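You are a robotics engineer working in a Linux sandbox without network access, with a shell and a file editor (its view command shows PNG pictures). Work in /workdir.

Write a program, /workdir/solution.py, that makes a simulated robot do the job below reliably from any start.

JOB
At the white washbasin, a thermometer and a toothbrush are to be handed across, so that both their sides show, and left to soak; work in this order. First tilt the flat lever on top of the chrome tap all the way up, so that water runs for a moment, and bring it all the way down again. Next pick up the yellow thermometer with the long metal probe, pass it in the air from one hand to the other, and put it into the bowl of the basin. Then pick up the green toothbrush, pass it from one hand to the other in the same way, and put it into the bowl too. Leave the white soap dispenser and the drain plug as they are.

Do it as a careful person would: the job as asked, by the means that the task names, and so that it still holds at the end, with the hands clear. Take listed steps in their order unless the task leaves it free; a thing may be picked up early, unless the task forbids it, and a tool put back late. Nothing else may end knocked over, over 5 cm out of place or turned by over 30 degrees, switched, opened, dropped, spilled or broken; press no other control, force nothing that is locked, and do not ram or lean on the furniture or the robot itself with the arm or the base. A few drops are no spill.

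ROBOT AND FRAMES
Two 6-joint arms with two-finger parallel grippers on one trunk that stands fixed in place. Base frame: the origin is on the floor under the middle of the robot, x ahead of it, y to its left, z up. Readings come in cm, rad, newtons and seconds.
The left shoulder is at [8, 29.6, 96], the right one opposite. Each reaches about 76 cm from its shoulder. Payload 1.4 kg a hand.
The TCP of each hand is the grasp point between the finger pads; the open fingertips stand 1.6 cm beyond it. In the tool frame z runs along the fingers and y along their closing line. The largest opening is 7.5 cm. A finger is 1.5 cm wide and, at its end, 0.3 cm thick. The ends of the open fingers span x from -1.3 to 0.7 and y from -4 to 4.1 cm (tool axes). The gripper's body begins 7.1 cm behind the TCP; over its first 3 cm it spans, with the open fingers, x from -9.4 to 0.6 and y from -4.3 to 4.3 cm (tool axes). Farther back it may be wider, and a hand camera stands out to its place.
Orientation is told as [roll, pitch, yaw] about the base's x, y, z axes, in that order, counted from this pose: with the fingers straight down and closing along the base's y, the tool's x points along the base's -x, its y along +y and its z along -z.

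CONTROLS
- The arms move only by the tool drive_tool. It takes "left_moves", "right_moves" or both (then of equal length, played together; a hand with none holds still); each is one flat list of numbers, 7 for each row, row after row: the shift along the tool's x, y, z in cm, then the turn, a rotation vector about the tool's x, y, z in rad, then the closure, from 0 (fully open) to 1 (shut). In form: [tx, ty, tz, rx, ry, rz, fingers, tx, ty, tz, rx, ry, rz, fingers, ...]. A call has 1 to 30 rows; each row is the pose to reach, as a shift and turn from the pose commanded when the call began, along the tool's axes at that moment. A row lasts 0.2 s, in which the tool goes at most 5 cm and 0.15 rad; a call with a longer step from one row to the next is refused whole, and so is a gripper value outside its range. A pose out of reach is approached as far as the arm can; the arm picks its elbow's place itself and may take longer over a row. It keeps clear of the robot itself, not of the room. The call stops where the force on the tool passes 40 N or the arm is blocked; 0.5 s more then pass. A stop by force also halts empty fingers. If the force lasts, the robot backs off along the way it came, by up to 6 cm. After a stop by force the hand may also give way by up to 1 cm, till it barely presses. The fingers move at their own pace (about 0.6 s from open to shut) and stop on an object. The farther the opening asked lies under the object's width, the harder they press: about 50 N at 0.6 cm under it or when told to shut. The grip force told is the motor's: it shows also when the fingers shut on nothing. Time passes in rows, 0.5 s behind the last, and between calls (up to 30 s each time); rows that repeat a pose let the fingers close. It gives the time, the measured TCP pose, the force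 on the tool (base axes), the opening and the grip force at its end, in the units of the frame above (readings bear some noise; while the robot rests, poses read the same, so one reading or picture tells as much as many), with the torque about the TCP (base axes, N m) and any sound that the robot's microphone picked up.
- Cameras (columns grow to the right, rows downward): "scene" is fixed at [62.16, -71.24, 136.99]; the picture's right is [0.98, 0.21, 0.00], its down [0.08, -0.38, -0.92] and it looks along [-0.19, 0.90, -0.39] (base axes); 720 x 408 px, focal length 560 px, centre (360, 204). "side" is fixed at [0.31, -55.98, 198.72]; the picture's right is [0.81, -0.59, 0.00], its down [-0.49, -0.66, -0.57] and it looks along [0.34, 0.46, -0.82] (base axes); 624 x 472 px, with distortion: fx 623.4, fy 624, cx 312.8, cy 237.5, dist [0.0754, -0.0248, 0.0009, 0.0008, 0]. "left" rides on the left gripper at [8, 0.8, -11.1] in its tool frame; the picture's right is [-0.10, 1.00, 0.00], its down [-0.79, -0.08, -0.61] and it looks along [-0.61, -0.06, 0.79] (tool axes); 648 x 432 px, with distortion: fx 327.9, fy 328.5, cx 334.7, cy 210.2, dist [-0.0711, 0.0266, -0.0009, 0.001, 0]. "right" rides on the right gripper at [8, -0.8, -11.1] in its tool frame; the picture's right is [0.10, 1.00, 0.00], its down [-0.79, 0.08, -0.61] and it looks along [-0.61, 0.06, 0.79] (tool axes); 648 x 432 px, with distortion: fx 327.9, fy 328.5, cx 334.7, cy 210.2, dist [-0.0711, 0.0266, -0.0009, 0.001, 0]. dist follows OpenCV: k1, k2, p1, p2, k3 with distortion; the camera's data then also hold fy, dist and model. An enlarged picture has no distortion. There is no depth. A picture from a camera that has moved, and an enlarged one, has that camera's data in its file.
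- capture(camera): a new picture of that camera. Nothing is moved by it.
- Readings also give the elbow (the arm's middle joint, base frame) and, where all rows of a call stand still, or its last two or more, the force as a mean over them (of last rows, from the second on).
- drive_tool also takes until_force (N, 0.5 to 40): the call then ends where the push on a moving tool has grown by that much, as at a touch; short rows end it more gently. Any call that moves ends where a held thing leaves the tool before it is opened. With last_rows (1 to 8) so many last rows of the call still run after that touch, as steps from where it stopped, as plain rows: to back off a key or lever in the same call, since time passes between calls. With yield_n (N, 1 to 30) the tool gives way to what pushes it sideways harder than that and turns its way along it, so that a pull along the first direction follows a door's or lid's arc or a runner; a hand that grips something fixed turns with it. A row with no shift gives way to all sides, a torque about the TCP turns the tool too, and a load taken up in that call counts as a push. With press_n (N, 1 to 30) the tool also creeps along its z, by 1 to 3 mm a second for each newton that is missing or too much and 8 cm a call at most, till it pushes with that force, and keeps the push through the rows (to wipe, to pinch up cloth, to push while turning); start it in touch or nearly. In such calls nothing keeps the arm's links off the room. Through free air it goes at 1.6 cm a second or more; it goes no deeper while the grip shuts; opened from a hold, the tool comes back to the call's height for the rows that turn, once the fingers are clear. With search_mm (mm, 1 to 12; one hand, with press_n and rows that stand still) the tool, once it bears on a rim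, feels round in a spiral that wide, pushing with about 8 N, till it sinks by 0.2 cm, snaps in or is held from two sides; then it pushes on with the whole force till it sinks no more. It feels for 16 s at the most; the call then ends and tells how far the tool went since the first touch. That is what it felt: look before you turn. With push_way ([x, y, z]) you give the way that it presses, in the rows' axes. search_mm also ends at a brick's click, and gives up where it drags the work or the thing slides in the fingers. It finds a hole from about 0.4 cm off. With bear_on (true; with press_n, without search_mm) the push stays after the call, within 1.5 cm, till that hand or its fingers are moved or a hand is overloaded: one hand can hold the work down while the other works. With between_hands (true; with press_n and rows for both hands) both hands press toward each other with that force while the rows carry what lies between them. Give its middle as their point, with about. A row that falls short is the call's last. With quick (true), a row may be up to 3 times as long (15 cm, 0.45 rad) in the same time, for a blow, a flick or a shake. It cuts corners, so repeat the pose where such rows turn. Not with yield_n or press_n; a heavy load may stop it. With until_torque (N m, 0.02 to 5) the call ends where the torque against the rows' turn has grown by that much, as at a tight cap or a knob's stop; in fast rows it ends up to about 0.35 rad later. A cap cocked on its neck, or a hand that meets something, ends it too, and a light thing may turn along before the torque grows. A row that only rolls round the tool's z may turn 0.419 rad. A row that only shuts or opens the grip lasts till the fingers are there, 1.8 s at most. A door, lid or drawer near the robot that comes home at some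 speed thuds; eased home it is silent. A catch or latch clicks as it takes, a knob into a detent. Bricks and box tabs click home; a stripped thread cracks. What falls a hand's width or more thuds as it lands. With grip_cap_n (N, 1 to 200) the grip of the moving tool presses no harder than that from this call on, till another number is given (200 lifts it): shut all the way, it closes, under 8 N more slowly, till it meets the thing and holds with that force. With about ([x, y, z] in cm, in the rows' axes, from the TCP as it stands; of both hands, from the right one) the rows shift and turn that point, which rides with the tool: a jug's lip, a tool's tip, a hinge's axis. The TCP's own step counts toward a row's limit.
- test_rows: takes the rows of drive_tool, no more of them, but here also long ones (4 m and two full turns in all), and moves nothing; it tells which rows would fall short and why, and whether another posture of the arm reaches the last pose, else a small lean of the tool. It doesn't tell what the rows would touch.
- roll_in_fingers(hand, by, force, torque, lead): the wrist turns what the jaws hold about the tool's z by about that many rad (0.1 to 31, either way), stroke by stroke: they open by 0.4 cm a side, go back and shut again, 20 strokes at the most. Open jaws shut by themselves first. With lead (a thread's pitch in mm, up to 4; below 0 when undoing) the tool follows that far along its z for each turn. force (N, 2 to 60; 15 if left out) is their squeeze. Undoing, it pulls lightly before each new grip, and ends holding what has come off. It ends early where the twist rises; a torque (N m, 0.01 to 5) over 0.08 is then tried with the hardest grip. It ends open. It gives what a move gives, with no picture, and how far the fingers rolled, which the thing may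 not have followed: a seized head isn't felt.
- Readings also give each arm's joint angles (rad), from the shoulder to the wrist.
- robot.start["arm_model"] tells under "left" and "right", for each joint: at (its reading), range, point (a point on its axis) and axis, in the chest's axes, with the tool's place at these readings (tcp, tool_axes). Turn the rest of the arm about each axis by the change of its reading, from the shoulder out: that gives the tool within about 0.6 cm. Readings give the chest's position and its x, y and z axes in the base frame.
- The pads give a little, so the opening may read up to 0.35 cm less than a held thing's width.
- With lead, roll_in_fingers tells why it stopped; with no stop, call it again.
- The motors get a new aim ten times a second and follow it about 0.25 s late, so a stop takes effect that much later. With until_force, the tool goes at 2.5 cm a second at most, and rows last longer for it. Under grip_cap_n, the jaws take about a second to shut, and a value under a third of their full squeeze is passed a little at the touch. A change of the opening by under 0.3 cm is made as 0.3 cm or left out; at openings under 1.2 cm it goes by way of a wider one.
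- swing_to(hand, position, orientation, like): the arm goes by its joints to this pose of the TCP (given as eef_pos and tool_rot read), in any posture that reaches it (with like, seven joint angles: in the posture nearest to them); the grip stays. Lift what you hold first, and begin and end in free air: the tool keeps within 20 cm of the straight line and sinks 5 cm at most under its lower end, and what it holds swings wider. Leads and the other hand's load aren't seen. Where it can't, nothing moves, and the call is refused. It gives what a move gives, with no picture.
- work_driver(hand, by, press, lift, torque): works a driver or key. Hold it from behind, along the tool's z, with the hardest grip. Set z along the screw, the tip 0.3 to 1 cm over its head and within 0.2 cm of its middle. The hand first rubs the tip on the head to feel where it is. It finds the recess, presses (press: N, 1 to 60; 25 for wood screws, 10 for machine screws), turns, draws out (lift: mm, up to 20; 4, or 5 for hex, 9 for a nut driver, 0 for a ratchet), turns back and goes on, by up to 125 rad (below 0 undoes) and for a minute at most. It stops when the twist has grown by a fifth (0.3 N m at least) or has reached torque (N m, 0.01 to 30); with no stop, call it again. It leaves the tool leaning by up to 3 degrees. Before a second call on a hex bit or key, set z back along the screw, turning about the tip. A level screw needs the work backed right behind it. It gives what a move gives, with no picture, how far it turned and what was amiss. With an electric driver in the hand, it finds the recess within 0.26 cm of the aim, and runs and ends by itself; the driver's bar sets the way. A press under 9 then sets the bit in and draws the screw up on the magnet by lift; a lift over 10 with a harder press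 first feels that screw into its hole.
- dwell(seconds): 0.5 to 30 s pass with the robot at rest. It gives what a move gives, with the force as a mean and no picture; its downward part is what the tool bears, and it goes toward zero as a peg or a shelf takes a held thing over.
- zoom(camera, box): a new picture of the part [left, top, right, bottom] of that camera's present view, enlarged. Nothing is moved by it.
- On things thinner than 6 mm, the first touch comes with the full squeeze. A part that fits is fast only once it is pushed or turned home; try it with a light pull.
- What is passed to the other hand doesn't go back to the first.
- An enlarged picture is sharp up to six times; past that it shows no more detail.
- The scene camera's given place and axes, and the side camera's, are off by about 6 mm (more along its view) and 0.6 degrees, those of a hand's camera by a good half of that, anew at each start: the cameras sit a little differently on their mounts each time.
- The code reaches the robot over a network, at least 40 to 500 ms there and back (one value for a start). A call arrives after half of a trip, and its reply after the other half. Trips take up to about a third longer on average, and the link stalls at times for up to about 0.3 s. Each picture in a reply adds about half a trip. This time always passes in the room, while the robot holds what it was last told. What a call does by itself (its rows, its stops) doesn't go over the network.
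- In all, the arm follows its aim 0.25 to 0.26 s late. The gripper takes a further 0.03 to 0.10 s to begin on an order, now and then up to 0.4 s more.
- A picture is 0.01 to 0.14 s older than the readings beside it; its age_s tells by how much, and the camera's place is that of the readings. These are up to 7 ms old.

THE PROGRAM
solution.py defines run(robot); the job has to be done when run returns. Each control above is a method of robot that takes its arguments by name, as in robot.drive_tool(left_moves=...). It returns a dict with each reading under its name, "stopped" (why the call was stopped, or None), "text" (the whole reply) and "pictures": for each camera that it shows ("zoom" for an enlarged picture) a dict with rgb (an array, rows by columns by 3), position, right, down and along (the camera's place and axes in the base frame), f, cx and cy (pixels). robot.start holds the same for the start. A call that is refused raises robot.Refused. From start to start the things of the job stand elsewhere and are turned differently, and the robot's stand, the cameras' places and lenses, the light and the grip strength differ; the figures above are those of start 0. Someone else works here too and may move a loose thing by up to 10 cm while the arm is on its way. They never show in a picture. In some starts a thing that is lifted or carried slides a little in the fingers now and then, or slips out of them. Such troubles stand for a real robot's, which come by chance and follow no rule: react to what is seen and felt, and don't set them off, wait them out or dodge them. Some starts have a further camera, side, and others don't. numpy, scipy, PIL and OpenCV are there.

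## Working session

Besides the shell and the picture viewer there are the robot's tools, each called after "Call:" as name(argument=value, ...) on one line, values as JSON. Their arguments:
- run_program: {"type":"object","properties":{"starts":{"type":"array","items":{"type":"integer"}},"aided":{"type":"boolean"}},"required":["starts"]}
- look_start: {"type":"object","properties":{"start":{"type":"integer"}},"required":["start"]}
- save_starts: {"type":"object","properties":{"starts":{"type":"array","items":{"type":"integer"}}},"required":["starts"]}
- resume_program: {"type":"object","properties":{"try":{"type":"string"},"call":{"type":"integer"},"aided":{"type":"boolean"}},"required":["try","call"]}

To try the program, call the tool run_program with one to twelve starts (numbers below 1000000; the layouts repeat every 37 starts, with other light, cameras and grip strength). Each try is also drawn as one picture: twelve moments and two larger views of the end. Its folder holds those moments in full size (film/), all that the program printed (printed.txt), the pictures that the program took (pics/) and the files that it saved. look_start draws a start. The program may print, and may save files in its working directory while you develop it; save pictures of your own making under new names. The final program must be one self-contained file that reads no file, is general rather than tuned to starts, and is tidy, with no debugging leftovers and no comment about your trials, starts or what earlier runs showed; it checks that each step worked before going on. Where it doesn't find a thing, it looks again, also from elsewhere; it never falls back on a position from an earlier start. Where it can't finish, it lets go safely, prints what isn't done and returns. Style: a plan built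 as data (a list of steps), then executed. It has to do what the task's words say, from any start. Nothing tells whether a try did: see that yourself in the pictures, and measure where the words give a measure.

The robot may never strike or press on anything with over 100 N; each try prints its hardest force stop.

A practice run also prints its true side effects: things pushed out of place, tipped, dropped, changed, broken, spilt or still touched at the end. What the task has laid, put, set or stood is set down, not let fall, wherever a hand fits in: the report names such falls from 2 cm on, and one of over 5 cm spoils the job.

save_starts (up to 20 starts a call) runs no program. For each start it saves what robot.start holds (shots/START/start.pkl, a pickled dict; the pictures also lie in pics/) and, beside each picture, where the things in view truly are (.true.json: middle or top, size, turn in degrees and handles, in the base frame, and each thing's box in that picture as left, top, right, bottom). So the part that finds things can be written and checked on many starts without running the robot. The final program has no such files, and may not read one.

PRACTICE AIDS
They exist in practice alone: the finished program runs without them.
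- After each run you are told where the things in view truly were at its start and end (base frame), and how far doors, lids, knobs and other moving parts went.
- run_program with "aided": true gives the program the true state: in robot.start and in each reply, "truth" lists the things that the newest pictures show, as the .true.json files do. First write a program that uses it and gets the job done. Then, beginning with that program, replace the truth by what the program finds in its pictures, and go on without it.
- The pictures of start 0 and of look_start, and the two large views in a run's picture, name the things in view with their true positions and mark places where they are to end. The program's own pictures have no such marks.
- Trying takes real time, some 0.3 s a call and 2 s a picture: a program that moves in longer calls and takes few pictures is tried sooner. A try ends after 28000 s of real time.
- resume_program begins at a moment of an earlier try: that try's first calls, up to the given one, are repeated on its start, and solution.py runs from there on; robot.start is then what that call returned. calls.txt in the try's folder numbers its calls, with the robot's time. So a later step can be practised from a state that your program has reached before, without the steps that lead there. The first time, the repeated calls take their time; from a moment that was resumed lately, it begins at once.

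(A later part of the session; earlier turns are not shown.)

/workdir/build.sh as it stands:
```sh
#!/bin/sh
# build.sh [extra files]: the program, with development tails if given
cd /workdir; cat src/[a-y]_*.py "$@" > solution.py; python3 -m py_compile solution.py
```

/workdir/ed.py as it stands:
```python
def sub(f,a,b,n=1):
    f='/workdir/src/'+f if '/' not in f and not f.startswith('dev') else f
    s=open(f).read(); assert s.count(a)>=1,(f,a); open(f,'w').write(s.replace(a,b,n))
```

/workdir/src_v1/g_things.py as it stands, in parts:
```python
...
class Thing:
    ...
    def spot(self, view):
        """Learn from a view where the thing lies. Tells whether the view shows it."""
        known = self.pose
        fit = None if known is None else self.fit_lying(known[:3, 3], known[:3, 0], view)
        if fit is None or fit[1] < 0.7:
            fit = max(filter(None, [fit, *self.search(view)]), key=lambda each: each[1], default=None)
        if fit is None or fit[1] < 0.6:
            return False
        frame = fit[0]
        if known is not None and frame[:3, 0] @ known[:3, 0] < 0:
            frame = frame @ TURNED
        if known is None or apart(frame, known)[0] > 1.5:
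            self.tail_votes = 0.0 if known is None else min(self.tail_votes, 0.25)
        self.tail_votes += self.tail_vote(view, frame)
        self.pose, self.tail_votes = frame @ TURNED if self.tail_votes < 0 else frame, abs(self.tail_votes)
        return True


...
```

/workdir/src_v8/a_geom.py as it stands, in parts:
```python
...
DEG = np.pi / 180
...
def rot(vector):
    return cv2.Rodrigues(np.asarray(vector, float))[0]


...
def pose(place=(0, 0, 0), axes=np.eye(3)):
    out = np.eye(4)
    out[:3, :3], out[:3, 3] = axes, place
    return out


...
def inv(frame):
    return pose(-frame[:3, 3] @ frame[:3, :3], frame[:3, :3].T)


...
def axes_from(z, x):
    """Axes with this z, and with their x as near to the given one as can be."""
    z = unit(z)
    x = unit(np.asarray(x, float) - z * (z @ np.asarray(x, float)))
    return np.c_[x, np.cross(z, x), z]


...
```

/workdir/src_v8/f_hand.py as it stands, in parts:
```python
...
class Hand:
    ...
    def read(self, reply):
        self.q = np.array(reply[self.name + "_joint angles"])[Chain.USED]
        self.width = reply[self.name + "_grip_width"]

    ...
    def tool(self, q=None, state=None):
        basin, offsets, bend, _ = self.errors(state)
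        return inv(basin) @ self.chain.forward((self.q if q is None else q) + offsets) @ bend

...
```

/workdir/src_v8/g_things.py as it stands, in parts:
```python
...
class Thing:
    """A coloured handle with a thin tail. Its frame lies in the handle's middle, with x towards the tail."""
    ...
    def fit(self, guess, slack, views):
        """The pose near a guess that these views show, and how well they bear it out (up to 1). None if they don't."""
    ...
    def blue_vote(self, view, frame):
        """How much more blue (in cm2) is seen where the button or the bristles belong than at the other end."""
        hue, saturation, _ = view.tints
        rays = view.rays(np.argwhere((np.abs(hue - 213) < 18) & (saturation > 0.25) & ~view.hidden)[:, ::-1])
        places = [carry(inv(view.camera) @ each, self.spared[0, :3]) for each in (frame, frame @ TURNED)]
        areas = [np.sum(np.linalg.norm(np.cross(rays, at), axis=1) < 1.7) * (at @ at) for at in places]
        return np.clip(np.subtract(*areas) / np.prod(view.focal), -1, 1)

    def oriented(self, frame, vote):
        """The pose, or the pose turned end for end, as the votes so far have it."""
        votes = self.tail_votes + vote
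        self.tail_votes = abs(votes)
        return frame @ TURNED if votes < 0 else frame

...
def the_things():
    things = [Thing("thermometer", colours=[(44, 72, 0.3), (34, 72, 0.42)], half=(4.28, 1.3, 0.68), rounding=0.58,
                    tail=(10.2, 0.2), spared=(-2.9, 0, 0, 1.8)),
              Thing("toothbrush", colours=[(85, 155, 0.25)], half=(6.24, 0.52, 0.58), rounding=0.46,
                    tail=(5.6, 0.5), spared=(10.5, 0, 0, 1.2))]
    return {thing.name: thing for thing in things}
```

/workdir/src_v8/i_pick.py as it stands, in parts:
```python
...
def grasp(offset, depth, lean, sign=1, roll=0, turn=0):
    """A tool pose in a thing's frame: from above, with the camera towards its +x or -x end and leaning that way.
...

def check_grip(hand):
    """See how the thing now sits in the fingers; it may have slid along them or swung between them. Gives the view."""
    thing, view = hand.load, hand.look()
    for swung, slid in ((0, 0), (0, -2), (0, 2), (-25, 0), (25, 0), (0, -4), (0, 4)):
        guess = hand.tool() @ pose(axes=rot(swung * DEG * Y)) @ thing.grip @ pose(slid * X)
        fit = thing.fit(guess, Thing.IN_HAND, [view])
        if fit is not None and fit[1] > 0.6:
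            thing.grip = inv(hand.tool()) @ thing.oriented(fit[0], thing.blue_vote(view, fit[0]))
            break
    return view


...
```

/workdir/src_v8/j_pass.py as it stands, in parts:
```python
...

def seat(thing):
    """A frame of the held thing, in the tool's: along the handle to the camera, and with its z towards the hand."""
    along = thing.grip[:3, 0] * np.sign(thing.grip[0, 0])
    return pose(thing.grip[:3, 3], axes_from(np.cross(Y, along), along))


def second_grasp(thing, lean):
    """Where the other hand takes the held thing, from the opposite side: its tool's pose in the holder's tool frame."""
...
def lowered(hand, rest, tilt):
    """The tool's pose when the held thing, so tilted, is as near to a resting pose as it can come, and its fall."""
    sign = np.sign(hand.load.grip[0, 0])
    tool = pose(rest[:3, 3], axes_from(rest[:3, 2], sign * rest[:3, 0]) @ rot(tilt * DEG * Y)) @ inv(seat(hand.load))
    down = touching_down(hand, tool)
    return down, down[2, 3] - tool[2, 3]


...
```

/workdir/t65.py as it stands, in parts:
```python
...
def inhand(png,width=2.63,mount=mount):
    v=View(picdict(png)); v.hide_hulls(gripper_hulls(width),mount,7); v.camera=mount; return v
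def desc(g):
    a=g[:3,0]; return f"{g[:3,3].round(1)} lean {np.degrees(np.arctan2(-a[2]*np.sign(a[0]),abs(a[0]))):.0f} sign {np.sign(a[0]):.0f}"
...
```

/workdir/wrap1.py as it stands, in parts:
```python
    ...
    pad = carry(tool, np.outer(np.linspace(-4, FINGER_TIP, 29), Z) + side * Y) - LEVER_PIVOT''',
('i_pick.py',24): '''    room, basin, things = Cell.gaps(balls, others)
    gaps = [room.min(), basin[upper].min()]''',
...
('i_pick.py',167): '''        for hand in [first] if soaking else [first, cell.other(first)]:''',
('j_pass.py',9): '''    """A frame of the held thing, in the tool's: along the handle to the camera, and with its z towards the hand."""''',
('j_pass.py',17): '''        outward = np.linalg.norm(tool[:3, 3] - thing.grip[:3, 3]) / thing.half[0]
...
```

```bash
cd /workdir; python3 - <<'E'
from ed import sub
sub('i_pick.py','''def check_grip(hand):
    """See how the thing now sits in the fingers; it may have slid along them or swung between them. Gives the view."""
''','''def seat(grip):
    """A frame of a held thing, in the tool's: along the handle to the camera, and with its z towards the hand."""
    along = grip[:3, 0] * np.sign(grip[0, 0])
    return pose(grip[:3, 3], axes_from(np.cross(Y, along), along))


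def check_grip(hand):
    """See how the thing now sits in the fingers; it may have slid along them or swung between them. Gives the view.

    Seen nearly end-on, a handle has the same outline from above as from below; the camera is above it in every grasp.
    """
''')
sub('i_pick.py','''        if fit is not None and fit[1] > 0.6:
            thing.grip = inv(hand.tool()) @ thing.oriented(fit[0], thing.blue_vote(view, fit[0]))
            break
''','''        if fit is None or fit[1] < 0.6:
            continue
        if (inv(hand.tool() @ seat(inv(hand.tool()) @ fit[0])) @ view.camera)[2, 3] > thing.half[2]:
            thing.grip = inv(hand.tool()) @ thing.oriented(fit[0], thing.blue_vote(view, fit[0]))
            break
''')
sub('j_pass.py','''def seat(thing):
    """A frame of the held thing, in the tool's: along the handle to the camera, and with its z towards the hand."""
    along = thing.grip[:3, 0] * np.sign(thing.grip[0, 0])
    return pose(thing.grip[:3, 3], axes_from(np.cross(Y, along), along))


''','')
E
grep -n "seat(" src/*.py; sed -i 's/seat(thing)/seat(thing.grip)/; s/seat(hand.load)/seat(hand.load.grip)/' src/j_pass.py; grep -n "seat(" src/*.py *.py | grep -v "^solution\|^final" ; awk 'length>120{print FILENAME": "FNR}' src/*.py
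```

```text
src/i_pick.py:208:def seat(grip):
src/i_pick.py:225:        if (inv(hand.tool() @ seat(inv(hand.tool()) @ fit[0])) @ view.camera)[2, 3] > thing.half[2]:
src/j_pass.py:15:    return min((seat(thing) @ OPPOSITE @ grasp(offset, 0.3, lean) for offset in offsets), key=cost)
src/j_pass.py:30:        tool = frame @ inv(seat(thing))
src/j_pass.py:98:    tool = pose(rest[:3, 3], axes_from(rest[:3, 2], sign * rest[:3, 0]) @ rot(tilt * DEG * Y)) @ inv(seat(hand.load))
src/i_pick.py:208:def seat(grip):
src/i_pick.py:225:        if (inv(hand.tool() @ seat(inv(hand.tool()) @ fit[0])) @ view.camera)[2, 3] > thing.half[2]:
src/j_pass.py:15:    return min((seat(thing.grip) @ OPPOSITE @ grasp(offset, 0.3, lean) for offset in offsets), key=cost)
src/j_pass.py:30:        tool = frame @ inv(seat(thing.grip))
src/j_pass.py:98:    tool = pose(rest[:3, 3], axes_from(rest[:3, 2], sign * rest[:3, 0]) @ rot(tilt * DEG * Y)) @ inv(seat(hand.load.grip))
t43.py:9:            tool=pose([x,y,z],rot(hd*DEG*Z)@rot(roll*DEG*X)@axes_from(-Y,X))@inv(seat(t)); qs=[g.solve(tool)]+[k.solve(backed(tool@second,b)) for b in (-2,0,8)]
t44.py:9:        tool=pose([x,y,z],rot(hd*DEG*Z)@rot(-pitch*DEG*Y)@rot(roll*DEG*X)@axes_from(-Y,X))@inv(seat(t)); qs=[g.solve(tool)]+[k.solve(backed(tool@second,b)) for b in (-2,8)]
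t45.py:16:            f=offer@seat(t); q=g.solve(offer)
src/j_pass.py: 98
```

```bash
cd /workdir; python3 - <<'E'
from ed import sub
s=open('src/i_pick.py').read()
a=s.index("    thing, view = hand.load, hand.look()\n"); b=s.index("    return view\n",a)
s=s[:a]+'''    thing, view = hand.load, hand.look()
    tool, mount = hand.tool(), hand.errors()[3]
    for swung, slid in ((0, 0), (0, -2), (0, 2), (-25, 0), (25, 0), (0, -4), (0, 4)):
        fit = thing.fit(tool @ pose(axes=rot(swung * DEG * Y)) @ thing.grip @ pose(slid * X), Thing.IN_HAND, [view])
        if fit is not None and fit[1] > 0.6 and (inv(seat(inv(tool) @ fit[0])) @ mount)[2, 3] > thing.half[2]:
            thing.grip = inv(tool) @ thing.oriented(fit[0], thing.blue_vote(view, fit[0]))
            break
'''+s[b:]
open('src/i_pick.py','w').write(s)
sub('j_pass.py','''    sign = np.sign(hand.load.grip[0, 0])
    tool = pose(rest[:3, 3], axes_from(rest[:3, 2], sign * rest[:3, 0]) @ rot(tilt * DEG * Y)) @ inv(seat(hand.load.grip))
''','''    grip = hand.load.grip
    axes = axes_from(rest[:3, 2], np.sign(grip[0, 0]) * rest[:3, 0]) @ rot(tilt * DEG * Y)
    tool = pose(rest[:3, 3], axes) @ inv(seat(grip))
''')
E
awk 'length>120{print FILENAME": "FNR}' src/*.py; sed -i 's/seat(t)/seat(t.grip)/' t43.py t44.py t45.py
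cat > t68.py <<'E'
"""t68: the real check_grip on the in-hand pictures of 034_start300, and on all logged in-hand views that still have pictures"""
from t65 import *
class H:
    def __init__(s,th,v,mount,tool=np.eye(4)): s.load,s.v,s.m,s.t=th,v,mount,tool
    def look(s): return s.v
    def tool(s): return s.t
    def errors(s): return [0,0,0,s.m]
th=the_things()['thermometer']; th.tail_votes=5; th.grip=inv(grasp(0.45*4.28,1.1,42,1,0,0)); th.grip[2,3]+=.3
for n in ['041','044','046','059','072','088','089','091','092']:
    check_grip(H(th,inhand(f'runs/034_start300/pics/{n}_left.png'),mount)); print(n,desc(th.grip))
# height of the camera over the handle in all logged fits
hs=[]
for f in sorted(glob.glob('runs/*/dev.pkl')):
    if f<'runs/014': continue
    for d in pickle.load(open(f,'rb'))[1]:
        if 'fit' in d and d['fit'][2] is not None and d['things'][d['fit'][0]][1] is not None:
            g=inv(d['tool'])@d['fit'][2]
            if abs(g[1,3])<0.5 and g[2,3]>-3 and np.allclose(d['things'][d['fit'][0]][1],d['fit'][1],atol=4.5): hs.append(((inv(seat(g))@d['mount'])[2,3],f[5:-8],d['call'],d['hand'],desc(g)))
hs.sort(); print(len(hs)); [print(round(h[0],1),*h[1:]) for h in hs[:12]]
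E
python3 t68.py
```

```text
041 [-0.9 -0.   2.3] lean 42 sign 1
044 [-0.9 -0.   2.3] lean 42 sign 1
046 [-0.9 -0.1  2.3] lean 41 sign 1
059 [-0.8 -0.1  2.2] lean 42 sign 1
072 [-0.9 -0.1  2.3] lean 42 sign 1
088 [-0.8 -0.1  2.4] lean 42 sign 1
089 [-0.8 -0.1  2.4] lean 42 sign 1
091 [-0.9 -0.1  2.4] lean 42 sign 1
092 [-0.9 -0.1  2.4] lean 42 sign 1
1330
3.0 017_start162 70 left [-0.6  0.2  2.1] lean 46 sign 1
3.1 019_start216 90 left [-0.7  0.2  2.3] lean 45 sign 1
3.7 019_start210 50 left [-1.   0.   2.1] lean 42 sign -1
3.7 025_start265 60 left [-0.9 -0.1  2. ] lean 42 sign -1
3.7 017_start168 32 left [-0.9 -0.   2.4] lean 42 sign -1
3.7 019_start216 35 left [-0.8 -0.1  2.1] lean 42 sign 1
3.8 030_start280 65 left [ 1.3 -0.1 -0.3] lean 40 sign 1
3.8 032_start214 23 left [-0.9  0.1  0.3] lean 37 sign 1
3.8 035_start311 68 left [-1.3  0.2  2.5] lean 43 sign 1
3.9 017_start168 35 left [-0.9 -0.1  2.5] lean 42 sign -1
3.9 025_start265 57 left [-1.1 -0.1  2.2] lean 42 sign -1
3.9 021_start249 46 left [-1.   0.   1.9] lean 43 sign -1
```

```bash
cd /workdir; rm -rf src_v9; cp -r src src_v9; ./build.sh; cp solution.py final_v2.py; ./build.sh devtail.py
```

```text
(no output)
```

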